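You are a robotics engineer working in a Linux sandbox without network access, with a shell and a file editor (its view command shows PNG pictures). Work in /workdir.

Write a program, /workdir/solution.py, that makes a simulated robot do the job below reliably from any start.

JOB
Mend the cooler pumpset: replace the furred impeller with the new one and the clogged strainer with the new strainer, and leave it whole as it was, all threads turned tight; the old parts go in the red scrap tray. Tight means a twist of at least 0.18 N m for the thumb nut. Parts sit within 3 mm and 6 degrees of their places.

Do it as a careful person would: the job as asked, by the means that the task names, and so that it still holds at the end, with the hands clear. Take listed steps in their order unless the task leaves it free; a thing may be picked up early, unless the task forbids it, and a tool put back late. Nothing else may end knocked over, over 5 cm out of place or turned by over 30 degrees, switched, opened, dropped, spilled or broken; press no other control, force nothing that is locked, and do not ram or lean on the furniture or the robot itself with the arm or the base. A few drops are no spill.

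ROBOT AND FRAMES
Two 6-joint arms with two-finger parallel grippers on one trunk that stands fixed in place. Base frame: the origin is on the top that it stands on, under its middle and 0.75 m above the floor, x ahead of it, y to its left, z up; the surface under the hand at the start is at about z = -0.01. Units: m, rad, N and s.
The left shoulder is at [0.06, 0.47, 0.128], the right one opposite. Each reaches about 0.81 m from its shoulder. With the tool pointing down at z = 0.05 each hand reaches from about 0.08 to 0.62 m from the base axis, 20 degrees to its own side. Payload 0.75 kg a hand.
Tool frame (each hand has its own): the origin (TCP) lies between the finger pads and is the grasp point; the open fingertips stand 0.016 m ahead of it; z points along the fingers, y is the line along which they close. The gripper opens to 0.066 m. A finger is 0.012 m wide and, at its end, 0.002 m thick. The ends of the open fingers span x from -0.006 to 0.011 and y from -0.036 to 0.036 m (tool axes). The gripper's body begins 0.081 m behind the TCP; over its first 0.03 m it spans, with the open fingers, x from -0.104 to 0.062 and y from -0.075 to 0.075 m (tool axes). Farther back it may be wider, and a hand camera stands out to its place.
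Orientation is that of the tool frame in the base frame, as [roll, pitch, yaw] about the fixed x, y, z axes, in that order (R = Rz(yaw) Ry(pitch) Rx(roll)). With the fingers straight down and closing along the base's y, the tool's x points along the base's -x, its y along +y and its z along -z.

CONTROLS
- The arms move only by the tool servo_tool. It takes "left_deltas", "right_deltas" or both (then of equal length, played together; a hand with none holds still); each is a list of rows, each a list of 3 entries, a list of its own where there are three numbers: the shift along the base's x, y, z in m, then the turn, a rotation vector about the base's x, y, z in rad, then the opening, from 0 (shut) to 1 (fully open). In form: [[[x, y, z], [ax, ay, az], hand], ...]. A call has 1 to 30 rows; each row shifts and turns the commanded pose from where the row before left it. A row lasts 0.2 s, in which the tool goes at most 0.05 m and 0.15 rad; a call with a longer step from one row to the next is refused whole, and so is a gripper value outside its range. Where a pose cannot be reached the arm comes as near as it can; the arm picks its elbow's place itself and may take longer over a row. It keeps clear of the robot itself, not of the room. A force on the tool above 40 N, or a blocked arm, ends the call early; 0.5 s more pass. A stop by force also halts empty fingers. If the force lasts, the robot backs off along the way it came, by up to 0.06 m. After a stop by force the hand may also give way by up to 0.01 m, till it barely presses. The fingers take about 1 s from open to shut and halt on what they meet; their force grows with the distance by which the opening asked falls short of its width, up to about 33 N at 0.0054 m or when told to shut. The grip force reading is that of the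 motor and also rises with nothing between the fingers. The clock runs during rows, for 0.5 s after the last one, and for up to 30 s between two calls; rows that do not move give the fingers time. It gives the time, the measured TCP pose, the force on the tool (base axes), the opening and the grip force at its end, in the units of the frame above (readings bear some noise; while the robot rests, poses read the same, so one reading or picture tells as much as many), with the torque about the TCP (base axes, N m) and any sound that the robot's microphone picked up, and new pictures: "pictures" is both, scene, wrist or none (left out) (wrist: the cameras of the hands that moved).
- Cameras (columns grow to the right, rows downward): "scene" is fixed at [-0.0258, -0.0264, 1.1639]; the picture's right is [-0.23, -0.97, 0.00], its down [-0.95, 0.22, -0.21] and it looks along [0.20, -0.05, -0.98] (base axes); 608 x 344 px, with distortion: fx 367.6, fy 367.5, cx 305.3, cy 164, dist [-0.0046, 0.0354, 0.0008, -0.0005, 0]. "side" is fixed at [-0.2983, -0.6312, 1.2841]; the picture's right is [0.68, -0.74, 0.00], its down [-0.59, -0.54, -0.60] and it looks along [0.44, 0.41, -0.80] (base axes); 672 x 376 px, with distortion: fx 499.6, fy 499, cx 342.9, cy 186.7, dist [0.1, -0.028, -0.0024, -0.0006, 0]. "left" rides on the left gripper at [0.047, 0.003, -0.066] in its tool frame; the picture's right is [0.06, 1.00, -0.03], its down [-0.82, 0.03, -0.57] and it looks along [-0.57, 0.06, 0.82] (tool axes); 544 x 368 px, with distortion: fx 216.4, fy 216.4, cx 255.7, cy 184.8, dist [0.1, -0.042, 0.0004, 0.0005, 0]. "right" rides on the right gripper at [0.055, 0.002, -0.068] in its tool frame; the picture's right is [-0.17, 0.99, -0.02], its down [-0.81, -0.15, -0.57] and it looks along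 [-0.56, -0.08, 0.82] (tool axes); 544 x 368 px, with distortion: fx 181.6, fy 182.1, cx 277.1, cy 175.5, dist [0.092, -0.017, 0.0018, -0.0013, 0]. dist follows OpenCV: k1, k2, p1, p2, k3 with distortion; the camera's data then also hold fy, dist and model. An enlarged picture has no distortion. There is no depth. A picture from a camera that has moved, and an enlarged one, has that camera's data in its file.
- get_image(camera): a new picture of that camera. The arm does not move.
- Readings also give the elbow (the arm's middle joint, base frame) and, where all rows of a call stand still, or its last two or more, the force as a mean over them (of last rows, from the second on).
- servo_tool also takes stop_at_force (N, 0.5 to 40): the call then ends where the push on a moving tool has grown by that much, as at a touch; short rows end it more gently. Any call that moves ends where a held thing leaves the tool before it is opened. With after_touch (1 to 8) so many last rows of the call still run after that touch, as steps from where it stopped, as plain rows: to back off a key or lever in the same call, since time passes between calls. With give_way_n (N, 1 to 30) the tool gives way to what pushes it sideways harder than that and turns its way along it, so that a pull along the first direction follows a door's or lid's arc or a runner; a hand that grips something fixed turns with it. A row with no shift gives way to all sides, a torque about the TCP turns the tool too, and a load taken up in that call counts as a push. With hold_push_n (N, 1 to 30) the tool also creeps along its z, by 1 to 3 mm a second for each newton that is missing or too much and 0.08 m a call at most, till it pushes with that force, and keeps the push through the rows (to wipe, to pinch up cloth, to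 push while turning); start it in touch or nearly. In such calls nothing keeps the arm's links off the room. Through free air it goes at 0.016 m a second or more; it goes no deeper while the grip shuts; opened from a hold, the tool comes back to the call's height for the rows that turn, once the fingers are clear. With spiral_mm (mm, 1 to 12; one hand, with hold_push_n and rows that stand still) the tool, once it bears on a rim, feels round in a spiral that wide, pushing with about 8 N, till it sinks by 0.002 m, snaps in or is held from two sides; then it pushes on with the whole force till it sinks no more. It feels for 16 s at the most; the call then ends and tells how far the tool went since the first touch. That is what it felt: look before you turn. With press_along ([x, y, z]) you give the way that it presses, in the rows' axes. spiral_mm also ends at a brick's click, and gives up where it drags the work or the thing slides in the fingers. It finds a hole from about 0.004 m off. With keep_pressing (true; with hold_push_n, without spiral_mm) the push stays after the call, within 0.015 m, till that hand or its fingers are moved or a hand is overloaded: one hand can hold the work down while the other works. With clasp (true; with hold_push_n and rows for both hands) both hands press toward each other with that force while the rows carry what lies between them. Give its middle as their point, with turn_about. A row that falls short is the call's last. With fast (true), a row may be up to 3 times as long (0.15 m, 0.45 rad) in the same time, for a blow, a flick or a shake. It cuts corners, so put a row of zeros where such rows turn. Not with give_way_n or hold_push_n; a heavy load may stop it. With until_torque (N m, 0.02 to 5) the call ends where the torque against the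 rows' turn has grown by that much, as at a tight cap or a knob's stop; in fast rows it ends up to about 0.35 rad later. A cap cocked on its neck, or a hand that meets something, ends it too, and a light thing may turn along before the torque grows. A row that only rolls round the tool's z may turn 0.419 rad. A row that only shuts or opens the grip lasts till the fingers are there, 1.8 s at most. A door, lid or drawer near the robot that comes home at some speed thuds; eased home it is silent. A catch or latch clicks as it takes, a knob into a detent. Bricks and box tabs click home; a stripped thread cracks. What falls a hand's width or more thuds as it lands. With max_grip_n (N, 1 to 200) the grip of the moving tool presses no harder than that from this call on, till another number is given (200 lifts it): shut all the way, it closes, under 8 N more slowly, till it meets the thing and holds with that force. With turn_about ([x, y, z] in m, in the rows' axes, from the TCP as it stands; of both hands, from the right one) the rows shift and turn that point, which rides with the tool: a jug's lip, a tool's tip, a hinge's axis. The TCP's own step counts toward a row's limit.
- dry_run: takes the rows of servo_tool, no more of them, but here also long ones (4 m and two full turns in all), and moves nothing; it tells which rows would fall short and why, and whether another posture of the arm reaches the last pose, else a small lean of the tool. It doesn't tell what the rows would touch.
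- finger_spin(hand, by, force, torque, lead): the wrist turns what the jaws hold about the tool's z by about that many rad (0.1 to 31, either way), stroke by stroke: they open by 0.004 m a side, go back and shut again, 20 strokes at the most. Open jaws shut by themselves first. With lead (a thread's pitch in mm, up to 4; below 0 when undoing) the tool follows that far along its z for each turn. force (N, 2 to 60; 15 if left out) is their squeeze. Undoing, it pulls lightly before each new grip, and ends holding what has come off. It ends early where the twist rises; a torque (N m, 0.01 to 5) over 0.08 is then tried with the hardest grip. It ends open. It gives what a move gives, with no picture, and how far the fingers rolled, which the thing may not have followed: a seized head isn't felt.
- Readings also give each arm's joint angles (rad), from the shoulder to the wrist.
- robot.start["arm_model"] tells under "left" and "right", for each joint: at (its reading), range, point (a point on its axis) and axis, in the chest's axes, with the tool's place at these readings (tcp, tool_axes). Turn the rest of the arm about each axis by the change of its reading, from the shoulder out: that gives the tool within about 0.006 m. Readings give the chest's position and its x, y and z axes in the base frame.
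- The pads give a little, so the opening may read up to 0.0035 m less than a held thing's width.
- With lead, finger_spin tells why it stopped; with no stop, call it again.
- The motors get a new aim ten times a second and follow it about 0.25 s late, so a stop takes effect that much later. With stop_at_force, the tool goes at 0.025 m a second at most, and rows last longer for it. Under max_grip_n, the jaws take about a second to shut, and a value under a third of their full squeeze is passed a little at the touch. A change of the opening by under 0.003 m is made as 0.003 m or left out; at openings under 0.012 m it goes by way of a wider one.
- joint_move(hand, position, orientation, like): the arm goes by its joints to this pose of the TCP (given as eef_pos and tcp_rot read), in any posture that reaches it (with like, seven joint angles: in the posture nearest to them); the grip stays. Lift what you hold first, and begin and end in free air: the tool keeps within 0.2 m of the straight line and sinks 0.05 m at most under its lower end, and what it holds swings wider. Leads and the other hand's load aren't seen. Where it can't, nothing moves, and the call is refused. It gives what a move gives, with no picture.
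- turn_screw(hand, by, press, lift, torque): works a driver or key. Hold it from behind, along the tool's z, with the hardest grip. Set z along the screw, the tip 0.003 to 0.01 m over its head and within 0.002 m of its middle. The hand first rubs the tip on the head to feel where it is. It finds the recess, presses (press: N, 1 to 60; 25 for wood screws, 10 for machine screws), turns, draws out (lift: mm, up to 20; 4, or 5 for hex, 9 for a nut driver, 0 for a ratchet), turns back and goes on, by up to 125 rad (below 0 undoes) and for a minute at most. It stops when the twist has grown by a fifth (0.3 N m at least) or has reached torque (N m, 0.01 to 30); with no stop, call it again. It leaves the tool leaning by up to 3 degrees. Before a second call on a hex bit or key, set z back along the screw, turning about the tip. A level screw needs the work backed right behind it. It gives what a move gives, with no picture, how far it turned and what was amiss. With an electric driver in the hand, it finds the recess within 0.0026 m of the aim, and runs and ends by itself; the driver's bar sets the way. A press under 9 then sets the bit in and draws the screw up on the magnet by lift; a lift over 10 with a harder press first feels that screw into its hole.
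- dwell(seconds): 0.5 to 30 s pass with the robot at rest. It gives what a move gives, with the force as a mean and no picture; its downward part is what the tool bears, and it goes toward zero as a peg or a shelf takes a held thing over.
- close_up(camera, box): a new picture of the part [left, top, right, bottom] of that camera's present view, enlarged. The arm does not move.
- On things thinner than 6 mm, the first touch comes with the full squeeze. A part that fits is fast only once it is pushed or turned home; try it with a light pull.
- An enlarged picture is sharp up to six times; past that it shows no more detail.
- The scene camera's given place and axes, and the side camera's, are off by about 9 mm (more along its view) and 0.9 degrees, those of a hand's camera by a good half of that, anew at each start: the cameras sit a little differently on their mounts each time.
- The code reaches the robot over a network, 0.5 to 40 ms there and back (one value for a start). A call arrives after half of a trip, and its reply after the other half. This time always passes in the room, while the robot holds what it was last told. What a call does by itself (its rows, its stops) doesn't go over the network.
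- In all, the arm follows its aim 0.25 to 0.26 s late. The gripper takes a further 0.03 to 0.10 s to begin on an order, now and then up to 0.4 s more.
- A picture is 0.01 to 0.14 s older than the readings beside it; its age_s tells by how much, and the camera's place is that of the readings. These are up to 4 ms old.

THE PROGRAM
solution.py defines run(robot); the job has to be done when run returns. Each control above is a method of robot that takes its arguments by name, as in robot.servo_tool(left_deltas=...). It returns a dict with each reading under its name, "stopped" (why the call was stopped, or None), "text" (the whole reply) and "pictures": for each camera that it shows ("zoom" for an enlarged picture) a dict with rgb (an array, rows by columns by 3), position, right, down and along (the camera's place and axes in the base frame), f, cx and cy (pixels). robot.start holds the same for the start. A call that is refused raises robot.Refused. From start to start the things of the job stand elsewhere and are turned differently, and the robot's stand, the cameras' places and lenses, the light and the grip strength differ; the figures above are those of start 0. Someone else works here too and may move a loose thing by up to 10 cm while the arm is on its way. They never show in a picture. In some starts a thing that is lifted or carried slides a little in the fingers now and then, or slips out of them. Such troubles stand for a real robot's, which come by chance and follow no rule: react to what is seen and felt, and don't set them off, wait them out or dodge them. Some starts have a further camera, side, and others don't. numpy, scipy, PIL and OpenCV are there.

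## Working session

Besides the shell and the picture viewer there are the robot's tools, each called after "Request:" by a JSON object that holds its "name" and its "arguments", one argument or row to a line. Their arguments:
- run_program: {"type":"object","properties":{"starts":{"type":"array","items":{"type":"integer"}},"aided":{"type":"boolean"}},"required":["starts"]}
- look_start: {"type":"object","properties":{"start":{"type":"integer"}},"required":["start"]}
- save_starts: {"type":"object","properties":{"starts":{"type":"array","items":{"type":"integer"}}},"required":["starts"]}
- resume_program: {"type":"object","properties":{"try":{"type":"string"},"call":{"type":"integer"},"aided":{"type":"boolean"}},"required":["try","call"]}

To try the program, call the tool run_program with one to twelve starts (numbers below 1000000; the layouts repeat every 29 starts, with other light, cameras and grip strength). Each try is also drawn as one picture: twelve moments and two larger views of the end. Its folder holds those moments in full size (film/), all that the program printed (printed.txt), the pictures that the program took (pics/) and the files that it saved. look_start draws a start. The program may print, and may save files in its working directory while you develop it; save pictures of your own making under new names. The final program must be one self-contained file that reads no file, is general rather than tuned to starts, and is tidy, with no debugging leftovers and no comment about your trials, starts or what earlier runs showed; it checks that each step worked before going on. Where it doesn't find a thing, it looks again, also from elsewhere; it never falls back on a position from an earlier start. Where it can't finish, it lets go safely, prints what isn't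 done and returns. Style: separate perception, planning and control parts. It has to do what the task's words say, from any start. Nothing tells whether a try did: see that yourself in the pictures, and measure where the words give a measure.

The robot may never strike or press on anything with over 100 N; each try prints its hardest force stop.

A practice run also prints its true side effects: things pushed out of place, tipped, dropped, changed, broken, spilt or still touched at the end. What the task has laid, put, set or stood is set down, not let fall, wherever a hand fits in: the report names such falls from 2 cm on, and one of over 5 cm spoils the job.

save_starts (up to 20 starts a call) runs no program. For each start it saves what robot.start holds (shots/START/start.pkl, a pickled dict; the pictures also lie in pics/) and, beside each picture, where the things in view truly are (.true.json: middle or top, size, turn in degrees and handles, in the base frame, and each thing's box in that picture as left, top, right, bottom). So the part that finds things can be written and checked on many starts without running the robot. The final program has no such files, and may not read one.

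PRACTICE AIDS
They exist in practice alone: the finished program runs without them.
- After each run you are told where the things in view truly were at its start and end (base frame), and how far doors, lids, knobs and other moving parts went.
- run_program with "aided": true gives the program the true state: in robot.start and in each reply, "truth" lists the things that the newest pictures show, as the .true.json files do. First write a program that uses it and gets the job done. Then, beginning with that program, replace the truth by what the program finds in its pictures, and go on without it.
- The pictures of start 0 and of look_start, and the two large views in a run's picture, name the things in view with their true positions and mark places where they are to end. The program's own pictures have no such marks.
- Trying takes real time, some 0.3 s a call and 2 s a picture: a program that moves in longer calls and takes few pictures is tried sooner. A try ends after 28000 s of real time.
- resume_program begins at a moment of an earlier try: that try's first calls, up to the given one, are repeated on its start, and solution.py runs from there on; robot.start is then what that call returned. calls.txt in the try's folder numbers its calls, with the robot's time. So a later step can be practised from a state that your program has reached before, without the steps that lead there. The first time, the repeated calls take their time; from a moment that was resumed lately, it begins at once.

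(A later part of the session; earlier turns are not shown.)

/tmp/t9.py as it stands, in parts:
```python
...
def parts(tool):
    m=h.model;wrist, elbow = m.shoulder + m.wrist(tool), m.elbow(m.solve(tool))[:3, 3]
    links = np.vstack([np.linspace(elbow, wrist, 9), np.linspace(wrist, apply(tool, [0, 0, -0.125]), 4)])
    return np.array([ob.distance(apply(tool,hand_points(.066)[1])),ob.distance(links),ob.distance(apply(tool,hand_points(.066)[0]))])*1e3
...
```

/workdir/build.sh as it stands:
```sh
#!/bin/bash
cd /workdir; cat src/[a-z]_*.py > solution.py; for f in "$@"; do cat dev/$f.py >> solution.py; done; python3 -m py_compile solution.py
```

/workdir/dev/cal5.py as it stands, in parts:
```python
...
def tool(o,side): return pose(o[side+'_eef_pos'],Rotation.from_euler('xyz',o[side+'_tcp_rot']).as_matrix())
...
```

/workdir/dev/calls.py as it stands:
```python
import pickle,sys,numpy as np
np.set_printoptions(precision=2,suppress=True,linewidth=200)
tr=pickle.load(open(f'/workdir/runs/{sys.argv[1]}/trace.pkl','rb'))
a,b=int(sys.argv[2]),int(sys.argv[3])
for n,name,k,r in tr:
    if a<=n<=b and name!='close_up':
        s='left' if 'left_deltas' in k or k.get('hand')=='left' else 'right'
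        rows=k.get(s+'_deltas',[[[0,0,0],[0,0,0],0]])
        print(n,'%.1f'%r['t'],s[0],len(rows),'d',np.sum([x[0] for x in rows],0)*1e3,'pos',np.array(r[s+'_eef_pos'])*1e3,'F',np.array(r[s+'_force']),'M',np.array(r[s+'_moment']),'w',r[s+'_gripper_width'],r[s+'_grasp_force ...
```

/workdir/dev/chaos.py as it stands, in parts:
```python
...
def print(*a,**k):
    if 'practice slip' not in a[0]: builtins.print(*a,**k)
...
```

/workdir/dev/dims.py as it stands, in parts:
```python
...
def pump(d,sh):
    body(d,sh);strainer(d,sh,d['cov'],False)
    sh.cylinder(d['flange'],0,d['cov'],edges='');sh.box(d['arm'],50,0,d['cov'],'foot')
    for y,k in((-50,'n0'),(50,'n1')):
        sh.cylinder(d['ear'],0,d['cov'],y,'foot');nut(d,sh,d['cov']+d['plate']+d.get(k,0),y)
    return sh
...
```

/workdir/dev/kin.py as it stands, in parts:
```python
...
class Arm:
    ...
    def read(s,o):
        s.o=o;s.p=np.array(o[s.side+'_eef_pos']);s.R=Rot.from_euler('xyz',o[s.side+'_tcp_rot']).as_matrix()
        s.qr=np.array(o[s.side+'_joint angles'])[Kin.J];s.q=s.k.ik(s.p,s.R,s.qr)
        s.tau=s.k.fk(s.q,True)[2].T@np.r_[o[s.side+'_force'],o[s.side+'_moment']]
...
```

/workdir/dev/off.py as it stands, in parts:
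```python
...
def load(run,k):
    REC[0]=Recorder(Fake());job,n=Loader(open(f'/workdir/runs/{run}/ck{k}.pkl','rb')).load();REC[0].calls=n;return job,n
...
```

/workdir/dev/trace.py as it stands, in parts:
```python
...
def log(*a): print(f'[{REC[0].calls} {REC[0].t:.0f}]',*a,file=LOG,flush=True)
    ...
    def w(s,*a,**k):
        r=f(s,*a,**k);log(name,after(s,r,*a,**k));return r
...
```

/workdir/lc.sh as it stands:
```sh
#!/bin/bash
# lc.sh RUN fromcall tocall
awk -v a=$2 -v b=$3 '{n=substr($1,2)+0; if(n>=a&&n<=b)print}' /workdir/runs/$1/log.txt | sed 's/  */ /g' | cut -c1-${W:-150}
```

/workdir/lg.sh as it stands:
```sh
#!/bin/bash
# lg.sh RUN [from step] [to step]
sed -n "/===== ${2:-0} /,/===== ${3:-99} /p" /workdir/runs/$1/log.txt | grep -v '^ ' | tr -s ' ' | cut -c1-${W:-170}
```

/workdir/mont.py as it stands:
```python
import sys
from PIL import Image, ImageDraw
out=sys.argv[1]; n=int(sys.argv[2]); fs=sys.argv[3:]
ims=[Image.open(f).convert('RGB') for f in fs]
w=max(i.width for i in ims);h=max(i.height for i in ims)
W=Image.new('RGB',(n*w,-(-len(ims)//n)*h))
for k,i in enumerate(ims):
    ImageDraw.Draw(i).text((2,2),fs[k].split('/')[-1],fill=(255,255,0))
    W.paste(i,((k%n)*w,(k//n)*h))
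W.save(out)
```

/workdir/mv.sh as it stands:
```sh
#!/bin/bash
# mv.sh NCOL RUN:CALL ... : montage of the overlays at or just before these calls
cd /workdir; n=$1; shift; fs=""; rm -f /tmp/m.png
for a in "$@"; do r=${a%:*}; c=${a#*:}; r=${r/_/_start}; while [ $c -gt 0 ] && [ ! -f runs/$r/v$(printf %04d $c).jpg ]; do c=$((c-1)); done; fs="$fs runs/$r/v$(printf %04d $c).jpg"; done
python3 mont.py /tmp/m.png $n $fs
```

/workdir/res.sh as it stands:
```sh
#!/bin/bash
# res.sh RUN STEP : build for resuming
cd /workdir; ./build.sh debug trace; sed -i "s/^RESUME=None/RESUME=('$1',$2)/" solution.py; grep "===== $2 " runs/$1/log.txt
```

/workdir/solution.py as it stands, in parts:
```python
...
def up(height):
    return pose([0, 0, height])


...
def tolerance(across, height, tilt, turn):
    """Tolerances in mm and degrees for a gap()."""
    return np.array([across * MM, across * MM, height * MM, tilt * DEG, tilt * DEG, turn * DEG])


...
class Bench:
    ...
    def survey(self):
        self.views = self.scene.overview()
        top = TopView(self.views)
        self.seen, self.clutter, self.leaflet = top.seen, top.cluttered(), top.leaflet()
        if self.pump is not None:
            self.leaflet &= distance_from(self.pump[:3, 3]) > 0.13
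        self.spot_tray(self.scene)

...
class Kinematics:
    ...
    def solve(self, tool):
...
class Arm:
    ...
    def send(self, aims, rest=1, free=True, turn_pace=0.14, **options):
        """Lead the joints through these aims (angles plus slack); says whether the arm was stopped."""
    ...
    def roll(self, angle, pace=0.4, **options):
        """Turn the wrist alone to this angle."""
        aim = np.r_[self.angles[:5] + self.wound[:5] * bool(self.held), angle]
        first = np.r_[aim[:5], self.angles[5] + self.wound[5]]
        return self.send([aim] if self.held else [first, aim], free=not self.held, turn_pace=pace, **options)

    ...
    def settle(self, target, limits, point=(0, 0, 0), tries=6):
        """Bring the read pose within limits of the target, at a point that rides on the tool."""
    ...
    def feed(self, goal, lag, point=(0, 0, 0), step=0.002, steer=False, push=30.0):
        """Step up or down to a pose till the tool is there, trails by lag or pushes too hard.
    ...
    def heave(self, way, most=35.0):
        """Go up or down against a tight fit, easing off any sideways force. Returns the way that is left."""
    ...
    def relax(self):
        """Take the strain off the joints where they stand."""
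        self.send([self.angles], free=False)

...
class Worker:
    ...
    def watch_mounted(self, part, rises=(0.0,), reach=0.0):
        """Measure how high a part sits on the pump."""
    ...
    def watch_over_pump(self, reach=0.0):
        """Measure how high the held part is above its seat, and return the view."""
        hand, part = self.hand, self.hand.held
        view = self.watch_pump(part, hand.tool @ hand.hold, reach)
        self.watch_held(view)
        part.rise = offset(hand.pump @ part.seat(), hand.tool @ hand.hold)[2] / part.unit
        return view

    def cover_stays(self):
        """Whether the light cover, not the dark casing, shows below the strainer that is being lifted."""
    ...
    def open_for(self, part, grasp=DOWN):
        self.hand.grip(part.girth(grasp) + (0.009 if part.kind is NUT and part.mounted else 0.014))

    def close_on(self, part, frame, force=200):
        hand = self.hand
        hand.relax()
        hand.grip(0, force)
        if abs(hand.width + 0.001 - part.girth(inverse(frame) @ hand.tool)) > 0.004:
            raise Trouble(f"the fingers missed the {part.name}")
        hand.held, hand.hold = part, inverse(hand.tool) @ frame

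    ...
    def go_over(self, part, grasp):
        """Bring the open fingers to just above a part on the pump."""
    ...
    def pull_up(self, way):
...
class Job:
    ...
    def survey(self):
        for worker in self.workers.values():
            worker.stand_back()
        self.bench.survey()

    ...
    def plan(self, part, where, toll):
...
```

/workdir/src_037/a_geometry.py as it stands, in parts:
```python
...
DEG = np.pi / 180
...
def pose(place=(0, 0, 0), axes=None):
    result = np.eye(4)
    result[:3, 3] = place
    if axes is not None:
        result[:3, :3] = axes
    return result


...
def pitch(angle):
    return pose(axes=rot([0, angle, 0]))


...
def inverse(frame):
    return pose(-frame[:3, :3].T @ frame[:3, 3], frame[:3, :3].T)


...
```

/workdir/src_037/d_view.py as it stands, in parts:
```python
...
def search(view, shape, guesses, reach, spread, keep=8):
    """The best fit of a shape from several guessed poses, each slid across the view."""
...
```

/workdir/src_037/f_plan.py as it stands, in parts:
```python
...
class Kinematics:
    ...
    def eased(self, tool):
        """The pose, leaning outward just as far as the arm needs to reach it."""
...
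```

```bash
cd /workdir && ./lc.sh 037_start14 195 234; python3 dev/calls.py 037_start14 214 234 | cut -c1-140; ls runs/037_start14/v02[0-3]* | xargs -n1 basename | tr '\n' ' '; grep -H "shove" runs/03[37]_*/log.txt | awk -F: '{print $1}' | uniq -c | tr -s ' \n' ' ' | sed 's/runs\///g; s/\/log.txt//g'
```

```text
[200 302] close_on 52.2 of 53.4 hold [ 3.62 -1. 32.12] [-0.72 0.56]
[202 304] feed left -2.0 F [ -7.4 -12.4 -6.2] err [-0.3 -0.7 -2.05 -0.12 0.11 0.1 ]
[204 306] feed left -1.3 F [-4.7 -6.5 -5.5] err [-0.2 -0.5 -1.32 -0.01 0.11 -0. ]
[205 306] watch_held 0.63 0.68 hold [ 4.89 -0.29 31.6 ] [0.02 0.3 ] rel [-0.82 -0.11 13.78] tilt [-1.47 -0.16] yaw 0.6
[205 306] brightness 95 n 930
[205 306] brightness 38 n 78
[206 307] feed left -0.9 F [5.3 8.9 4.8] err [-0.5 -0.5 0.9 -0.12 0.11 -0.01]
[220 323] shove False z 174.8 F [-11.7 -14.8 -7. ]
[221 323] watch_held 0.82 0.75 hold [-0.52 -0.38 31.3 ] [12.41 0.57] rel [-0.09 0.48 13.17] tilt [-13.32 0.34] yaw 0.0
[221 323] brightness 93 n 930
[221 323] brightness 39 n 150
[222 324] feed left -3.0 F [-14.7 -19.6 -10.5] err [ 4.8 -1.7 -2.99 0.2 -0.39 0.07]
[230 333] shove True z 179.7 F [ -5.6 -10. -7.9]
[232 335] feed left -0.2 F [ -7.7 -10.7 -8. ] err [ 0.1 0.3 -0.21 0.12 0.01 0.01]
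[234 336] watch_held 0.53 hold [10.69 0.36 31.03] [-3.52 -0.33] rel [ 4.63 -4.65 35.32] tilt [ 3.68 -3.19] yaw -4.7
214 316.0 r 3 d [-5.09  2.88 -0.  ] pos [329.8 -67.4 175. ] F [ 12.8 -15.8  -1.1] M [ 0.23 -0.22  0.16] w 0.0522 32.9 q 
215 317.2 r 3 d [-5.13  2.81 -0.  ] pos [329.8 -67.4 175.1] F [23.  -4.4  7.3] M [-0.1  -0.18  0.16] w 0.0522 32.6 q 
216 318.3 r 3 d [-5.17  2.75  0.  ] pos [329.8 -67.3 175.1] F [ 20.4 -14.3   3.5] M [ 0.05 -0.22  0.37] w 0.0522 32.7 q 
217 319.4 r 3 d [-5.21  2.68  0.01] pos [329.8 -67.3 175.1] F [ 18.7 -21.    1.1] M [ 0.11 -0.23  0.46] w 0.0522 32.9 q 
218 320.5 r 3 d [-5.25  2.61  0.02] pos [329.8 -67.3 175.1] F [28.8 -7.   9.9] M [-0.14 -0.17  0.45] w 0.0522 33.0 q 
219 321.6 r 3 d [-5.29  2.55  0.02] pos [329.8 -67.2 175.1] F [31.4 -9.3  9.1] M [-0.02 -0.2   0.7 ] w 0.0522 32.8 q 
220 323.0 r 4 d [ 65.46 -38.18  -0.02] pos [331.  -68.7 174.8] F [-11.7 -14.8  -7. ] M [-0.05 -0.06 -0.06] w 0.0522 33.2 q 
222 324.3 r 2 d [0.2  0.54 4.08] pos [331.3 -69.  178.8] F [-14.7 -19.6 -10.5] M [ 0.15 -0.13 -0.09] w 0.0522 33.1 q 
223 325.4 r 3 d [ 2.21 -2.77  0.48] pos [331.5 -69.3 178.7] F [-7.3 -3.7 -3.5] M [-0.18  0.07 -0.03] w 0.0522 32.6 q 
224 326.5 r 3 d [ 4.75 -3.38 -0.01] pos [331.8 -69.6 178.4] F [-8.2  0.3 -1.4] M [-0.33  0.27 -0.19] w 0.0522 33.0 q 
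225 327.6 r 3 d [ 4.7  -3.44  0.01] pos [334.1 -70.9 178.4] F [-15.4  -7.3  -6.2] M [-0.32  0.23 -0.19] w 0.0522 32.8 q 
226 328.8 r 3 d [ 4.66 -3.5   0.01] pos [336.4 -71.1 178.5] F [-9.4  4.5 -1.1] M [-0.26  0.23 -0.14] w 0.0522 33.4 q 
227 329.9 r 3 d [ 4.62 -3.55  0.01] pos [339.7 -71.9 178.6] F [-12.    3.1  -5. ] M [ 0.4   0.09 -0.19] w 0.0522 32.6 q 
228 331.0 r 3 d [ 4.57 -3.61  0.02] pos [342.2 -72.5 178.5] F [-5.8 15.2  0.7] M [ 0.05  0.31 -0.38] w 0.0522 33.1 q 
229 332.1 r 3 d [ 4.53 -3.66  0.02] pos [346.1 -73.5 178.5] F [-1.5 21.3  1.4] M [ 0.16  0.26 -0.45] w 0.0522 33.0 q 
230 333.0 r 2 d [-20.41  20.47   0.33] pos [346.4 -73.4 179.7] F [ -5.6 -10.   -7.9] M [ 0.32 -0.19  0.07] w 0.0522 32.9 q 
231 334.0 r 2 d [0.62 0.58 5.25] pos [346.5 -73.6 185.1] F [ -7.7 -11.4  -7. ] M [ 0.26 -0.13  0.03] w 0.0522 32.6 q 
232 334.9 r 2 d [-0.02 -0.05  2.58] pos [346.3 -73.7 186.7] F [ -7.7 -10.7  -8. ] M [ 0.26 -0.2   0.01] w 0.0522 33.2 q 
233 336.0 r 3 d [0.09 0.1  7.39] pos [346.3 -74.1 198.1] F [ -9.  -14.8  -7.7] M [ 0.28 -0.07  0.04] w 0.0522 33.1 q 
v0205.jpg v0221.jpg v0234.jpg v0236.jpg  1 033_start14 1 033_start39 1 033_start42 1 033_start43 1 033_start60 1 033_start63 1 033_start68 1 033_start69 1 033_start70 1 033_start71 2 033_start72 3 033_start95 2 037_start14 1 037_start15 1 037_start16 1 037_start17 2 037_start18 1 037_start19 1 037_start20 1 037_start21 1 037_start22 1 037_start23 1 037_start24 1 037_start63 
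```

```bash
cd /workdir && ./mv.sh 3 037_14:205 037_14:221 037_14:234 037_14:236 037_14:246 037_14:259; for r in 033_start72 033_start95 037_start18 037_start16 037_start17; do echo $r; ./lg.sh $r 3 4 | grep -B4 -A0 "shove" | grep -v "^--" | cut -c1-130; done
```

```text
033_start72
[202 310] watch_held 0.67 0.67 hold [ 5.82 0.16 29.55] [-0.11 -0.45] rel [-1.12 -0.88 14.33] tilt [-0.67 -0.18] yaw 0.3
[202 310] brightness 96 n 930
[202 310] brightness 33 n 80
[203 312] feed left 0.3 F [-3.6 -7.3 -7.4] err [-0.3 -0.3 0.27 -0. 0.06 -0.06]
[217 328] shove False z 172.7 F [-1.8 4.2 4.1]
[218 328] watch_held 0.90 0.78 hold [-2. -0.43 28.91] [18.46 1.52] rel [-1.07 0.43 15.21] tilt [-18.83 2.16] yaw 0.3
[218 328] brightness 112 n 906
[218 328] brightness 31 n 140
[222 332] feed left -0.8 F [-10.4 -10. -7.4] err [ 6.5 -2.6 -0.81 0.14 -0.34 -0.79]
[229 340] shove True z 177.0 F [-5.1 -6.8 -5.2]
033_start95
[247 374] watch_held 0.70 0.64 hold [ 1.65 -0.05 29.38] [-0.07 0.17] rel [-2.22 -0.4 14.62] tilt [-1.62 0.56] yaw 0.0
[247 374] brightness 85 n 930
[247 374] brightness 32 n 16
[252 378] feed left 0.3 F [ 1.8 -2.9 1.7] err [ 1.1 -0.6 -0.31 0.54 0.23 -0. ]
[265 393] shove False z 160.4 F [ 2.2 -5.2 -2.3]
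[266 393] watch_held 0.70 0.66 hold [ 1.48 -0.09 29.35] [0.4 0.15] rel [-2.26 0.47 12.75] tilt [-1.94 1.49] yaw -0.4
[266 393] brightness 84 n 930
[266 393] brightness 0 n 0
[267 394] feed left -2.9 F [-7. 9.6 -8.6] err [ 2.5 -0.3 -2.92 0.51 0.07 0.34]
[281 410] shove False z 165.6 F [ 2.9 -7.1 0.9]
[282 410] watch_held 0.77 0.75 hold [ 2.19 0.64 30.2 ] [ 0.01 -1.83] rel [ 0.85 1.5 15.24] tilt [-1.79 0.26] yaw -2.6
[282 410] brightness 95 n 930
[282 410] brightness 149 n 88
[282 410] feed left 0.2 F [ 2.9 -7.1 0.9] err [ 1.9 0.3 -0.19 0.63 0.29 0.34]
[286 415] shove True z 163.7 F [ 11.9 -19. 9.1]
037_start18
[210 351] watch_held 0.76 0.68 hold [ 1.16 -0.09 29.54] [0.27 0.08] rel [-0.37 0.83 13.34] tilt [-0.39 0.15] yaw 0.6
[210 351] brightness 108 n 930
[210 351] brightness 39 n 102
[210 351] feed left 0.0 F [-3.1 -7.4 -5.7] err [-0.2 -0.4 0.03 0.09 -0.15 0. ]
[224 368] shove False z 170.3 F [-4. -4. -2.7]
[225 368] watch_held 0.82 0.67 hold [ 1.22 -0.26 29.64] [-1.16 1.04] rel [-1.36 -0.35 14.44] tilt [0.48 2.09] yaw -0.6
[225 368] brightness 107 n 930
[225 368] brightness 147 n 40
[232 375] feed left 0.3 F [-4.3 -5.2 -5.8] err [-0.4 -0.4 0.3 0.19 -0.09 0.11]
[236 379] shove True z 173.5 F [6. 9.1 4.6]
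037_start16
[204 314] watch_held 0.72 0.65 hold [-0.09 -0.01 29.63] [ 6.61 -0. ] rel [-0.27 -0.34 19.25] tilt [-0.42 0.09] yaw -0.4
[204 314] brightness 72 n 930
[204 314] brightness 59 n 38
[205 315] feed left -3.0 F [-8.2 22. -9.1] err [ 0.9 -0.7 -2.96 0.28 0.07 0.2 ]
[209 319] shove True z 186.9 F [-4.8 11.8 -7.9]
037_start17
[225 374] watch_held 0.66 0.56 hold [ 4.89 -0.08 28.58] [-5.99 -0.17] rel [ 0.04 0.42 12.42] tilt [-0.64 0.31] yaw -0.9
[225 374] brightness 76 n 930
[225 374] brightness 134 n 58
[228 377] feed left -2.0 F [-9.7 22.2 -9.3] err [ 0.9 -0.6 -2.01 0.1 -0.14 0.31]
[232 381] shove True z 180.6 F [-0.6 -0.1 -0.2]
```

View /tmp/m.png

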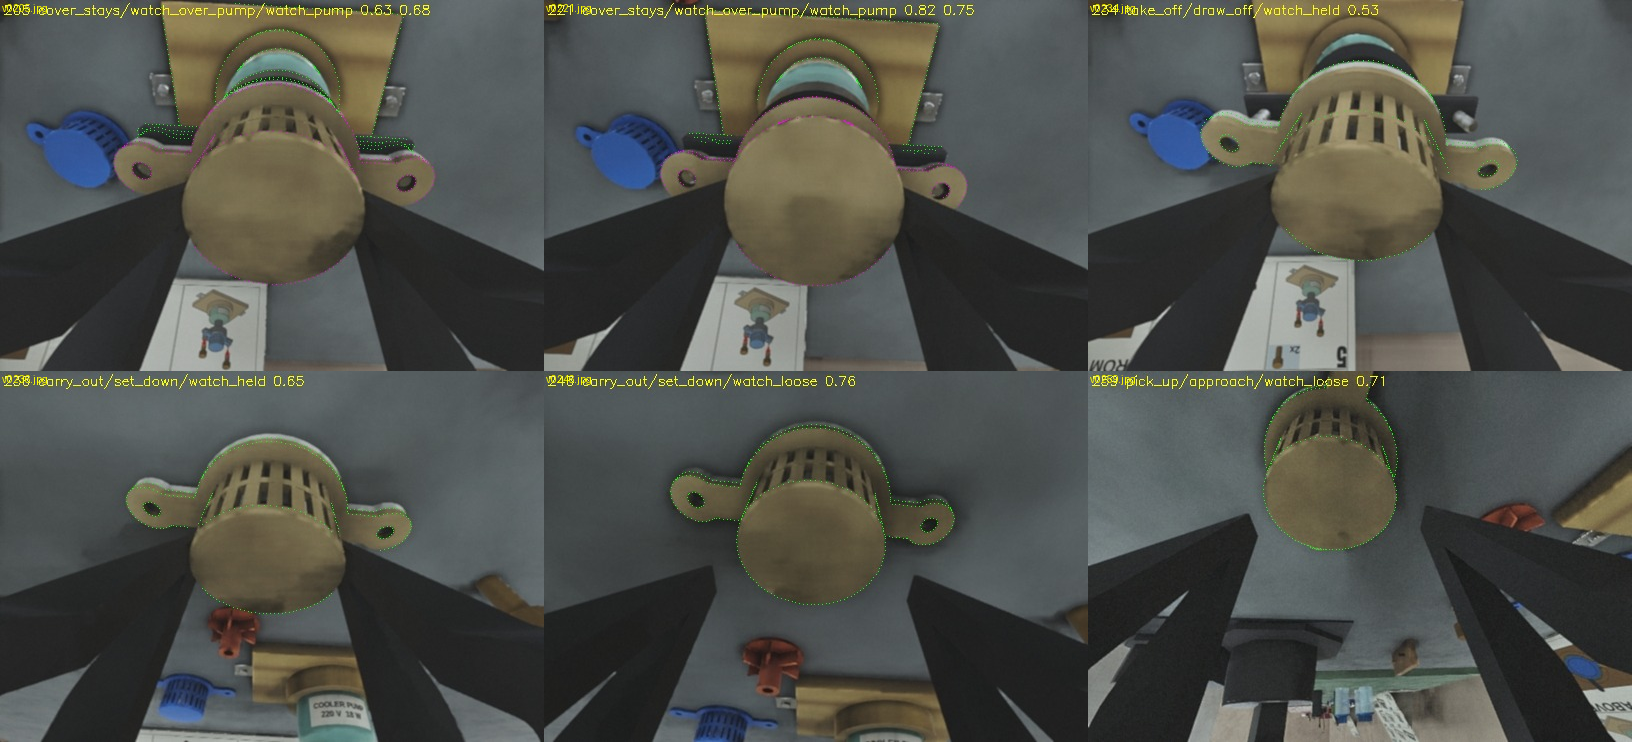

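```bash
cd /workdir && cat > /tmp/cl.py <<'EOF'
import glob,re,pickle,sys
import numpy as np
tot=0
for f in sorted(glob.glob(sys.argv[1] if len(sys.argv)>1 else 'runs/0*/log.txt')):
    L=open(f).read().split('\n');out=[];b=[];rel='';c0=0
    for l in L:
        m=re.match(r'\[(\d+) \d+\] (\w+) (.*)',l)
        if not m: continue
        if m[2]=='watch_held':
            r=re.search(r'rel \[(.*?)\] tilt \[(.*?)\]',m[3]);rel='%.1f/%.0f'%(float(r[1].split()[2]),float(r[2].split()[0])) if r else ''
        if m[2]=='brightness':
            b.append(float(m[3].split()[0]))
            if len(b)==2: out.append(('ok' if b[1]>.65*b[0] else 'CLING')+f'@{rel}');b=[]
        if m[2]=='shove': out.append(f'{m[3].split()[0][0]}{int(m[1])-c0}')
        c0=int(m[1])
    if out:
        tot+=1
        if not out[0].startswith('ok') or len(out)>2: print(f[5:-8].replace('start',''),' '.join(out))
print(tot)
EOF
python3 /tmp/cl.py
```

```text
023_8 CLING@8.3/-1 F22 ok@20.5/-1
024_30 CLING@12.7/0 F14 ok@11.1/-0
024_37 CLING@12.4/-2 F11 CLING@14.1/-3 F13 CLING@13.6/-3 F14 ok@12.5/-1
024_41 CLING@11.9/-0 F13 CLING@5.4/5 F14 CLING@18.1/2 F8 CLING@18.9/1 F8
024_5 CLING@13.2/-0 F12 CLING@7.2/-0 F13 CLING@10.3/-1 F14 ok@13.6/-1
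024_8 CLING@10.4/-1 F11 CLING@10.1/0 F12 ok@9.4/-0
025_8 CLING@27.4/-0
026_8 CLING@13.8/-3 F7 ok@12.8/0 ok@31.3/0
027_8 CLING@12.3/-3 F7 ok@15.8/-2 ok@33.7/-2
031_14 ok@6.2/2 ok@6.5/2 ok@3.1/5 ok@-0.3/5 CLING@22.8/5 CLING@35.9/5 CLING@51.2/5
031_31 CLING@4.0/0 CLING@0.5/1 CLING@0.2/1 ok@0.3/1 CLING@0.5/1 CLING@0.4/1 ok@0.7/2 CLING@0.9/1
031_34 CLING@4.6/2 CLING@1.2/2 CLING@2.0/1 CLING@7.3/2 ok@9.9/-1 ok@10.9/-1 ok@10.1/-1 ok@12.2/-1
031_42 ok@9.7/0 ok@10.7/0 ok@13.0/1 ok@14.0/1 ok@16.9/1
031_43 ok@15.3/-3 ok@15.0/-5 CLING@20.1/-8 CLING@19.9/-8 CLING@19.7/-8 CLING@19.5/-9 CLING@19.8/-9 ok@18.4/-9
031_66 CLING@8.7/-1 CLING@10.4/2 CLING@12.1/0 ok@13.8/-1 ok@16.1/0
033_72 CLING@14.3/-1 F14 CLING@15.2/-19 T7
033_95 CLING@14.6/-2 F13 CLING@12.8/-2 F14 ok@15.2/-2 T4
036_5 ok@13.0/-1 CLING@14.9/-0 T12
037_14 CLING@13.8/-1 F14 CLING@13.2/-13 T8
037_18 CLING@13.3/-0 F14 ok@14.4/0 T4
037_22 CLING@12.5/-1 T4
037_23 CLING@13.2/-0 T5
65
```

```bash
cd /workdir && cat > /tmp/cl2.py <<'EOF'
import glob,re,pickle,sys
import numpy as np
np.set_printoptions(precision=1,suppress=True,linewidth=200)
for f in sorted(glob.glob('runs/03[37]*/log.txt')):
    t=open(f).read();t=t[t.index('===== 3'):]
    c=int(re.search(r'\[(\d+) \d+\] close_on',t)[1]);b=[float(x) for x in re.findall(r'brightness (\d+)',t)[:2]]
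    tr={n:(nm,a,r) for n,nm,a,r in pickle.load(open(f[:-7]+'trace.pkl','rb'))}
    side='left' if 'left_deltas' in tr[c][1] else 'right'
    P=lambda n:np.array(tr[n][2][side+'_eef_pos'])*1e3
    Fo=lambda n:np.array(tr[n][2][side+'_force'])
    s=f"{f[5:-8].replace('start',''):7s} {'ok   ' if b[1]>.65*b[0] else 'CLING'} {side[0]} close d{P(c)-P(c-1)} F{Fo(c)-Fo(c-1)} |"
    for n in range(c+1,c+5):
        if tr[n][0]!='servo_tool':break
        s+=f" {sum(r[0][2] for r in tr[n][1][side+'_deltas'])*1e3:.0f}>{(P(n)-P(c))[2]:.1f}({Fo(n)[2]:.0f})"
    print(s)
EOF
python3 /tmp/cl2.py | tr -s ' '; grep "=====" runs/037_start14/log.txt
```

```text
033_14 ok r close d[ 0. 0.2 -0.9] F[-2. -1.8 0.1] | 5>2.8(-8) 3>4.2(-8) 3>7.6(-8) -0>7.6(-9)
033_39 ok r close d[ 0. 0. -0.1] F[-5. -4.7 2.2] | 7>2.4(-6) 3>4.1(-8) 3>6.4(-7) 3>11.1(-7)
033_42 ok l close d[0.2 0.1 0. ] F[ 0.6 -2.3 2.5] | 9>2.3(-8) 3>3.4(-8) 3>5.2(-8) 3>8.1(-9)
033_43 ok r close d[-0.1 0.2 0. ] F[-0.3 -1.4 2.1] | 7>1.0(-5) 3>3.8(-8) 3>6.6(-8) 3>9.4(-8)
033_60 ok l close d[-0.4 -1.2 0. ] F[ 4.1 -9.5 3.6] | 3>1.8(-8) 2>5.9(-8) 2>7.5(-8) -0>7.5(-8)
033_63 ok l close d[0. 0. 0.] F[ 1.4 -2.5 2.1] | 1>0.0(-1) 3>2.2(-7) 2>4.0(-8) 2>9.5(-7)
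033_68 ok r close d[ 0.4 -0.2 0. ] F[4.5 3.8 6.6] | 9>7.4(-7) 5>11.6(-9) 1>11.7(-8) 1>13.1(-8)
033_69 ok l close d[-0.3 0.2 -0.1] F[-1.2 5.8 -2.8] | -1>1.0(-3) 2>3.9(-9) 2>7.5(-10) -0>7.5(-9)
033_70 ok r close d[-0.2 0.1 0. ] F[-6.6 -7.7 -2.8] | 7>3.4(-7) 3>6.4(-7) 3>8.0(-6) -0>8.0(-6)
033_71 ok l close d[0. 0. 0.] F[-1.1 0.2 2. ] | 8>0.8(-8) 3>3.4(-9) 3>5.2(-8) 3>7.6(-9)
033_72 CLING r close d[-0.3 0.4 0.1] F[-0.3 -1.4 0.3] | 6>4.1(-8) 3>6.4(-7) 3>8.0(-8) -0>8.0(-9)
033_95 CLING l close d[-0.5 -0.4 -0.5] F[-2.4 4.3 -2.9] | 6>0.0(-6) 3>0.6(-10) 9>5.7(-8) 8>14.0(-9)
037_14 CLING r close d[-0.1 0.3 0.1] F[6. 9.7 6.8] | 7>5.4(-6) 3>9.4(-6) 4>11.9(-7) 1>13.8(-6)
037_15 ok r close d[ 0.4 -0.5 0.2] F[0.5 0.7 4.2] | 2>6.4(-9) 3>9.7(-10) 4>13.7(-10)
037_16 ok l close d[0.1 0.1 2.9] F[-8.4 20.6 -2.8] | 1>4.5(-7) 2>12.1(-8) 5>16.8(-8)
037_17 ok l close d[-0.5 -0.1 -0.1] F[-2.7 3.4 0. ] | 2>0.0(-6) 2>6.6(-8) 2>6.9(-10) -1>7.0(-10)
037_18 CLING r close d[ 0.7 -0.4 0. ] F[6.3 9.3 4.9] | 8>4.0(-7) 3>7.3(-6) 2>9.0(-8) 1>9.0(-7)
037_19 ok l close d[1.7 0.8 1.4] F[-2.6 5.9 5.1] | -4>1.8(-8) 2>3.9(-9) 2>5.7(-9) 2>7.9(-9)
037_20 ok l close d[-0.3 0. -0.2] F[-2. 4.2 -1.2] | 2>0.0(-5) 2>1.7(-6) 2>3.6(-8) 14>9.6(-9)
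037_21 ok r close d[-0.2 0.2 -0.1] F[0.9 3.4 0.8] | 6>0.6(-6) 3>2.8(-9) 3>5.4(-9) 3>8.0(-8)
037_22 CLING l close d[ 0.5 -1.1 -0.2] F[ 15. -26.3 13.5] | 1>1.2(-2) 2>4.6(-7) 2>8.0(-7) 0>8.0(-6)
037_23 CLING l close d[-0.1 0.2 0. ] F[-9.8 19.5 -6.1] | 3>3.7(-8) 2>5.5(-8) 2>7.8(-7) -0>7.8(-7)
037_24 ok l close d[0. 0. 0.] F[-0.3 1. 0.2] | 9>1.7(-7) 3>4.8(-7) 3>7.0(-8) -1>7.0(-4)
037_63 ok l close d[0. 0. 0.] F[ 0.3 -0.8 1.1] | 3>3.8(-8) 2>6.7(-7) 2>10.4(-8) 2>13.3(-6)
[0 0] ===== 0 look over the bench
[32 55] ===== 1 take off the right nut
[110 165] ===== 2 take off the left nut
[186 274] ===== 3 scrap the clogged strainer
[290 413] ===== 4 take off the cover
```

```bash
cd /workdir && tail -12 dev/trace.py; cat > dev/exp1.py <<'EOF'

MAXT=50
def exp1(job,*a):
    b=job.bench;p=b.parts['clogged strainer'];job.survey();c=job.plan(p,'tray',10);h=c.hand;w=job.workers[h]
    frame=w.go_over(p,c.grasp);res=[]
    for m in 'ASFT'*6:
        h.settle(frame@c.grasp,tolerance(0.9,1.2,1,2));w.close_on(p,frame);seated=h.tool;zs=[]
        if m=='T':
            a0=h.angles[5]
            for d in (.06,-.06,0): h.roll(a0+d,rest=2)
            h.relax()
        if m in 'AT': w.pull_up(0.007)
        if m=='S': h.feed(up(0.003)@seated,0.007,step=0.0004)
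        if m=='F':
            ang=h.model.solve(up(0.009)@seated);h.send([ang+np.clip(9*(ang-h.angles),-h.slack,h.slack)],free=False)
        h.feed(up(0.0105)@seated,0.007,step=0.001)
        ok=w.cover_stays();res.append(f'{m}{"+" if ok else "-CLING"}@{p.rise:.0f}');log('RESULT',res[-1])
        h.feed(up(-0.024)@h.tool,0.005,push=6.0);w.watch_over_pump()
        if p.rise>1.2: h.heave(-p.rise*p.unit-0.012,most=15);h.relax()
        h.relax();w.open_for(p);frame=w.watch_mounted(p,(-p.rise,0.0));res[-1]+=f'({p.rise:.1f})'
    print(' '.join(res))
Job.steps=lambda s:[None]*3+[('exp',lambda:exp1(s))]
EOF
./res.sh 037_start14 3; cat dev/exp1.py >> solution.py; python3 -m py_compile solution.py
```

```text
    else: job=Job(robot)
    try:
        for k,(text,action,*a) in list(enumerate(job.steps()))[first:]:
            checkpoint(job,k);log('=====',k,text);
            if not job.attempt(text,action,*a): print('GAVE UP',k);break
        else: print('ALL DONE')
    except Exception as e:
        log(traceback.format_exc());print('FAILED',k,text,repr(e))
    finally: flush_views();pickle.dump(robot.trace,open('trace.pkl','wb'));log('cpu',time.process_time())
Hand.mishaps=property(lambda s:s.__dict__.setdefault('_m',[]),lambda s,v:s.__dict__.update(_m=v))
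Arm.lost=None;Part.askew=np.eye(4)
hook(Worker,'seek_on_pump',lambda s,r,p:f'{p.name} {p.mounted} {sups()} rise {p.rise:.1f} {fmt(gap(np.eye(4),p.askew))}')
[186 274] ===== 3 scrap the clogged strainer
```

Request:
{"name": "resume_program", "arguments": {
  "try": "037_start14",
  "call": 186
}}

```text
start 14: the program ran to its end; ended at 838 s after 627 calls; force stops 0; side effects: none; picture: runs/038_start14/film.png
truly, at the start (base frame, m): new impeller middle [0.243, -0.177, 0.013], turned 111.0 degrees; pump cover middle [0.329, -0.075, 0.137], turned -90.0 degrees; new strainer middle [0.383, -0.244, 0.015], turned 79.0 degrees; thumb nut middle [0.329, -0.024, 0.162], turned 115.0 degrees; thumb nut middle [0.33, -0.126, 0.162], turned 145.0 degrees; clogged strainer middle [0.329, -0.075, 0.15], turned -90.0 degrees; red scrap tray top [0.196, 0.243, 0.001], turned -116.0 degrees; red scrap tray middle [0.196, 0.243, 0.012], turned -116.0 degrees; peg block middle [0.285, -0.493, 0.019], turned -84.0 degrees; cooler pumpset leaflet middle [0.661, -0.284, 0.13], turned -89.0 degrees
truly, at the end (base frame, m): new impeller middle [0.243, -0.177, 0.013], turned 111.0 degrees; pump cover middle [0.329, -0.076, 0.137], turned -90.0 degrees; new strainer middle [0.383, -0.244, 0.015], turned 79.0 degrees; thumb nut middle [0.175, 0.015, 0.021], turned 86.0 degrees; thumb nut middle [0.274, -0.281, 0.021], turned 19.0 degrees; clogged strainer middle [0.329, -0.076, 0.15], turned -90.0 degrees; red scrap tray top [0.196, 0.243, 0.001], turned -116.0 degrees; red scrap tray middle [0.196, 0.243, 0.012], turned -116.0 degrees; cooler pumpset leaflet middle [0.661, -0.284, 0.13], turned -89.0 degrees; peg block middle [0.285, -0.493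, 0.019], turned -84.0 degrees
A-CLING@11(0.0) S-CLING@12(-0.1) F+@10(-0.2) T-CLING@11(0.0) A-CLING@11(0.1) S+@10(-0.0) F-CLING@12(-0.3) T+@13(-0.7) A+@9(0.4) S+@11(0.2) F+@9(0.3) T-CLING@12(0.3) A-CLING@12(0.1) S+@11(0.3) F-CLING@10(0.0) T-CLING@11(0.0) A-CLING@11(-0.0) S+@10(-0.0) F-CLING@12(-0.2) T+@11(0.0) A+@10(0.1) S-CLING@10(-0.1) F+@11(-0.1) T-CLING@10(-0.3)
ALL DONE
```

```bash
cd /workdir && grep -B3 RESULT runs/038_start14/log.txt | grep -v "^--" | tr -s ' ' | sed 's/watch_held.*rel//; s/brightness//' | cut -d']' -f2- | paste - - - - | sort -k1.1 | awk '{print $NF, $0}' | sed 's/RESULT.*//' | sort -k1.2,1.2 | cut -c1-120; python3 dev/calls.py 038_start14 196 240 | cut -c1-120
```

```text
A+@10   [ 0.59 1.07 10.3 ] tilt [-0.55 0.11] yaw 0.1	  97 n 930	  130 n 140	 
A+@9   [-0.29 -1.1 9.45] tilt [-0.26 -0.05] yaw 0.1	  88 n 930	  119 n 64	 
F+@10   [ 0.56 0.18 10.18] tilt [-0.59 -0.12] yaw 0.4	  101 n 930	  137 n 138	 
F+@11   [-0.37 0.47 10.95] tilt [-0.44 -0.25] yaw -0.1	  97 n 930	  125 n 72	 
F+@9   [ 0.26 -0.53 9.63] tilt [-0.45 0.19] yaw 0.3	  94 n 930	  135 n 116	 
S+@10   [ 0.03 -1.75 10.77] tilt [-0.7 -0.08] yaw 0.6	  91 n 930	  125 n 122	 
S+@10   [0.1 0.21 9.99] tilt [-0.53 -0.19] yaw 0.3	  90 n 930	  119 n 110	 
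S+@11   [ 1.04 1.13 10.91] tilt [-0.37 0.16] yaw -0.3	  95 n 930	  124 n 152	 
S+@11   [-0.02 0.75 10.78] tilt [-0.56 0.07] yaw 0.1	  90 n 930	  121 n 112	 
T+@11   [ 0.25 0.61 11.72] tilt [-0.32 -0.25] yaw 0.5	  92 n 930	  122 n 132	 
T+@13   [ 0.54 0.69 13.5 ] tilt [-0.3 -0.32] yaw 0.7	  94 n 930	  123 n 148	 
A-CLING@11   [-0.04 -0.93 10.94] tilt [-0.68 0.24] yaw 0.3	  95 n 930	  42 n 116	 
A-CLING@11   [-0.17 0.77 10.82] tilt [-0.79 0.29] yaw 0.3	  96 n 930	  42 n 108	 
A-CLING@11   [-0.89 -1.05 10.79] tilt [-0.69 -0.37] yaw 0.3	  108 n 930	  43 n 64	 
A-CLING@12   [-0.24 0.8 12.2 ] tilt [-0.59 0.05] yaw 0.0	  87 n 930	  38 n 118	 
F-CLING@10   [-0.75 -0.69 10.41] tilt [-0.78 0.06] yaw -0.1	  94 n 930	  39 n 64	 
F-CLING@12   [ 0.03 0.26 12.79] tilt [-0.92 0.05] yaw 0.7	  85 n 930	  38 n 124	 
F-CLING@12   [ 0.53 -0.22 12.08] tilt [-0.53 0.07] yaw 0.1	  98 n 930	  46 n 142	 
S-CLING@10   [ 0.65 0.63 10.35] tilt [-1.01 0.02] yaw 0.3	  97 n 930	  46 n 146	 
S-CLING@12   [ 0.57 0.22 12.78] tilt [-0.79 0.02] yaw 0.2	  95 n 930	  45 n 152	 
T-CLING@10   [-0.62 -0.88 10.46] tilt [-0.87 0.19] yaw -0.1	  93 n 930	  41 n 66	 
T-CLING@11   [-0.03 0.79 11.17] tilt [-0.68 0.07] yaw 1.0	  93 n 930	  42 n 118	 
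T-CLING@11   [-0.14 -1.12 11.15] tilt [-1.02 -0.14] yaw 0.2	  95 n 930	  44 n 116	 
T-CLING@12   [ 0.25 0.68 12.03] tilt [-0.68 0.2 ] yaw 0.2	  93 n 930	  40 n 136	 
196 298.0 r 2 d [ 0.67 -2.43  0.29] pos [334.1 -71.9 158.2] F [-2.4 -5.3 -0.1] M [ 0.3  -0.08  0.03] w 0.0661 0.1 q 
197 298.9 r 2 d [2.34 2.12 4.57] pos [334.2 -71.4 158.7] F [ -8.5 -15.5  -5.8] M [ 0.22 -0.08  0.01] w 0.0661 0.0 q 
198 299.8 r 2 d [ 2.82 -1.09  1.84] pos [335.4 -71.2 158.7] F [-2.8 -4.6 -0.4] M [-0.14 -0.04 -0.02] w 0.0661 0.0 q 
199 300.7 r 2 d [0.18 0.28 3.62] pos [336.6 -70.7 164.9] F [-11.7 -16.5  -5.4] M [ 0.21 -0.29  0.02] w 0.0661 0.2 q 
200 301.6 r 2 d [-1.68 -1.62 -7.83] pos [335.9 -71.3 158.3] F [2.  3.8 4.5] M [-0.3   0.09 -0.06] w 0.0661 0.0 q 
201 302.6 r 2 d [0.26 0.99 5.71] pos [335.4 -72.2 160.6] F [ -9.5 -15.1  -5.1] M [ 0.2  -0.26  0.02] w 0.0661 0.1 q 
202 303.5 r 2 d [-0.24 -1.18  8.24] pos [335.7 -70.9 161.2] F [3.5 7.5 1.8] M [-0.18  0.15 -0.05] w 0.0661 0.0 q 
203 304.8 r 3 d [0. 0. 0.] pos [336.  -70.3 161. ] F [ 1.6  4.5 -0.5] M [ 0.24 -0.18 -0.03] w 0.0522 33.3 q 
204 305.7 r 2 d [0.79 2.26 6.6 ] pos [335.9 -70.3 162.2] F [-3.5 -3.7 -5.9] M [ 0.17 -0.2  -0.02] w 0.0522 32.7 q 
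205 306.6 r 2 d [-0.05 -0.09  2.61] pos [336.1 -69.8 165.8] F [-4.6 -5.8 -7.7] M [ 0.19 -0.24  0.02] w 0.0522 33.2 q 
206 307.6 r 2 d [-0.04 -0.08  2.6 ] pos [336.1 -69.8 168.5] F [-4.5 -6.5 -7.5] M [ 0.24 -0.26 -0.01] w 0.0522 33.2 q 
207 308.5 r 2 d [ 0.01  0.01 -0.45] pos [336.1 -69.8 168.5] F [-4.2 -5.5 -8. ] M [ 0.2  -0.22  0.  ] w 0.0522 32.5 q 
208 309.4 r 2 d [-0.01 -0.03  0.86] pos [336.2 -69.7 169.8] F [-4.1 -5.9 -8.4] M [ 0.22 -0.27  0.02] w 0.0522 32.7 q 
209 310.3 r 2 d [-0.01 -0.02  0.85] pos [336.2 -69.8 169.8] F [-2.7 -4.4 -7. ] M [ 0.19 -0.26  0.01] w 0.0522 33.1 q 
210 311.2 r 2 d [-0.01 -0.02  0.86] pos [336.1 -70.1 170.5] F [-3.1 -5.  -7.8] M [ 0.25 -0.23  0.02] w 0.0522 32.2 q 
211 312.2 r 2 d [-0.01 -0.03  0.86] pos [336.1 -70.1 171.7] F [-3.6 -4.6 -7.6] M [ 0.22 -0.25  0.  ] w 0.0522 32.9 q 
213 313.2 r 2 d [-0.45 -0.71 -8.12] pos [336.3 -69.7 170.3] F [ 7.7 12.1  4.7] M [-0.31  0.15  0.  ] w 0.0522 32.4 q 
214 314.1 r 2 d [ 0.05  0.07 -2.25] pos [336.4 -70.2 167.7] F [ 7.  13.1  4.5] M [-0.29  0.11 -0.05] w 0.0522 32.8 q 
215 315.1 r 2 d [ 0.05  0.07 -2.24] pos [336.7 -69.7 167.3] F [ 6.8 12.1  5.4] M [-0.33  0.11 -0.02] w 0.0522 33.2 q 
216 316.0 r 2 d [ 0.05  0.07 -2.23] pos [337.1 -69.1 165.4] F [ 6.5 11.7  5.2] M [-0.29  0.12 -0.03] w 0.0522 32.6 q 
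217 316.9 r 2 d [ 0.05  0.06 -2.23] pos [336.9 -69.3 163.8] F [ 6.4 11.3  4.7] M [-0.32  0.1   0.01] w 0.0522 32.1 q 
218 317.8 r 2 d [ 0.05  0.06 -2.22] pos [336.9 -69.4 161.6] F [ 9.5 17.6 10.8] M [-0.65  0.31 -0.05] w 0.0522 32.9 q 
220 318.9 r 2 d [1.02 1.13 5.59] pos [336.9 -69.4 161.6] F [-2.   0.8 -3. ] M [-0.06 -0.1  -0.01] w 0.0522 32.8 q 
221 320.2 r 3 d [0. 0. 0.] pos [336.9 -69.4 161.6] F [-1.7 -0.6 -2.8] M [ 0.02 -0.13  0.  ] w 0.0661 0.1 q 
223 321.2 r 2 d [-4.2  -1.15 -3.02] pos [335.3 -69.  161.4] F [6.8 9.6 3. ] M [ 0.09 -0.15  0.04] w 0.0661 0.1 q 
224 322.1 r 2 d [1.76 1.01 0.07] pos [335.  -69.4 161.4] F [-4.7 -7.2 -5.2] M [ 0.27 -0.15  0.02] w 0.0661 0.0 q 
225 323.9 r 3 d [0. 0. 0.] pos [334.8 -69.7 161.3] F [0.4 1.3 0.7] M [-0.3   0.07  0.01] w 0.0522 32.8 q 
226 324.8 r 2 d [-0.25 -0.22  3.71] pos [335.3 -70.  161.4] F [-4.5 -6.5 -7.1] M [ 0.26 -0.09 -0.02] w 0.0522 33.3 q 
227 325.7 r 2 d [-0.   -0.01  0.34] pos [335.3 -70.  161.4] F [-4.7 -7.  -7.7] M [ 0.35 -0.11 -0.02] w 0.0522 33.3 q 
228 326.6 r 2 d [-0.   -0.01  0.34] pos [335.3 -70.  161.4] F [ 0.9 -0.9 -2.8] M [ 0.15 -0.02 -0.04] w 0.0522 32.2 q 
229 327.6 r 2 d [-0.   -0.01  0.34] pos [335.3 -70.  161.4] F [ 0.9  1.8 -3. ] M [ 0.14 -0.03 -0.04] w 0.0522 32.6 q 
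230 328.5 r 2 d [-0.   -0.01  0.34] pos [335.3 -70.  161.4] F [-0.1 -1.4 -4.6] M [ 0.33 -0.08 -0.02] w 0.0522 32.9 q 
231 329.4 r 2 d [-0.   -0.01  0.33] pos [335.  -70.5 161.5] F [-0.8 -4.5 -4.8] M [ 0.38 -0.11  0.01] w 0.0522 33.2 q 
232 330.3 r 2 d [-0.   -0.01  0.35] pos [334.6 -70.5 164.5] F [-4.9 -7.  -7.9] M [ 0.23 -0.2   0.02] w 0.0522 32.8 q 
233 331.2 r 2 d [-0.02 -0.03  1.21] pos [334.6 -70.2 166.1] F [-5.8 -8.7 -6.5] M [ 0.19 -0.23 -0.01] w 0.0522 33.1 q 
234 332.2 r 2 d [-0.01 -0.02  0.87] pos [334.8 -70.  166.9] F [-5.3 -9.2 -7.3] M [ 0.25 -0.22  0.02] w 0.0522 33.5 q 
235 333.1 r 2 d [-0.01 -0.02  0.87] pos [334.5 -70.2 167.9] F [-4.6 -9.8 -7.4] M [ 0.19 -0.25 -0.03] w 0.0522 33.4 q 
236 334.0 r 2 d [-0.01 -0.02  0.88] pos [334.8 -70.1 169.1] F [-5.3 -8.8 -7.9] M [ 0.27 -0.22  0.02] w 0.0522 33.2 q 
237 334.9 r 2 d [-0.01 -0.02  0.87] pos [334.6 -70.4 169.1] F [-4.1 -6.9 -7. ] M [ 0.23 -0.24 -0.01] w 0.0522 33.0 q 
238 335.9 r 2 d [-0.01 -0.02  0.86] pos [334.6 -70.4 169.1] F [-4.6 -6.9 -6.2] M [ 0.19 -0.23 -0.01] w 0.0522 32.6 q 
239 336.8 r 2 d [-0.01 -0.02  0.86] pos [335.  -69.7 171.4] F [-6.2 -8.1 -7.4] M [ 0.15 -0.23 -0.01] w 0.0522 32.7 q 
240 337.7 r 2 d [-0.01 -0.02  0.86] pos [335.2 -69.5 173.6] F [-6.9 -9.5 -7.4] M [ 0.23 -0.25  0.02] w 0.0522 32.5 q 
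```

```bash
cd /workdir && cat > dev/exp1.py <<'EOF'

MAXT=50
def exp1(job,*a):
    b=job.bench;p=b.parts['clogged strainer'];job.survey();c=job.plan(p,'tray',10);h=c.hand;w=job.workers[h]
    frame=w.go_over(p,c.grasp);res=[]
    try:
      for m in 'ABAL'*4:
        if m!='B':
            if h.held: h.relax();w.open_for(p);frame=w.watch_mounted(p,(-p.rise,0.0))
            h.settle(frame@c.grasp,tolerance(0.9,1.2,1,2));w.close_on(p,frame)
        seated=h.tool
        w.pull_up(0.007)
        if m=='L':
            pivot=pose((h.tool@h.hold)[:3,3],h.pump[:3,:3]);turn=pivot@pitch(-10*DEG)@inverse(pivot)
            ang=h.model.solve(turn@h.tool);h.send([ang+np.clip(4*(ang-h.angles),-h.slack,h.slack)],free=False)
            h.feed(up(0.004)@h.tool,0.005,step=0.001,push=8)
        else: h.feed(up(0.0105)@seated,0.007,step=0.001)
        ok=w.cover_stays();res.append(f'{m}{"+" if ok else "-"}{p.rise:.0f}');log('RESULT',res[-1])
        if m=='L':
            T=h.tool@h.hold;goal=pose(T[:3,3],(frame)[:3,:3])@inverse(h.hold)
            ang=h.model.solve(h.model.eased(goal));h.send([ang+np.clip(4*(ang-h.angles),-h.slack,h.slack)],free=False)
        h.feed(up(-0.024)@h.tool,0.005,push=6.0);w.watch_over_pump()
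        if p.rise>1.2: h.heave(-p.rise*p.unit-0.012,most=15);res[-1]+='h'
        h.relax()
    except Trouble as e: res.append(str(e))
    print(' '.join(res))
_st=Job.steps
Job.steps=lambda s:_st(s)[:3]+[('exp',lambda:exp1(s))]
EOF
./build.sh debug trace exp1
```

```text
(no output)
```

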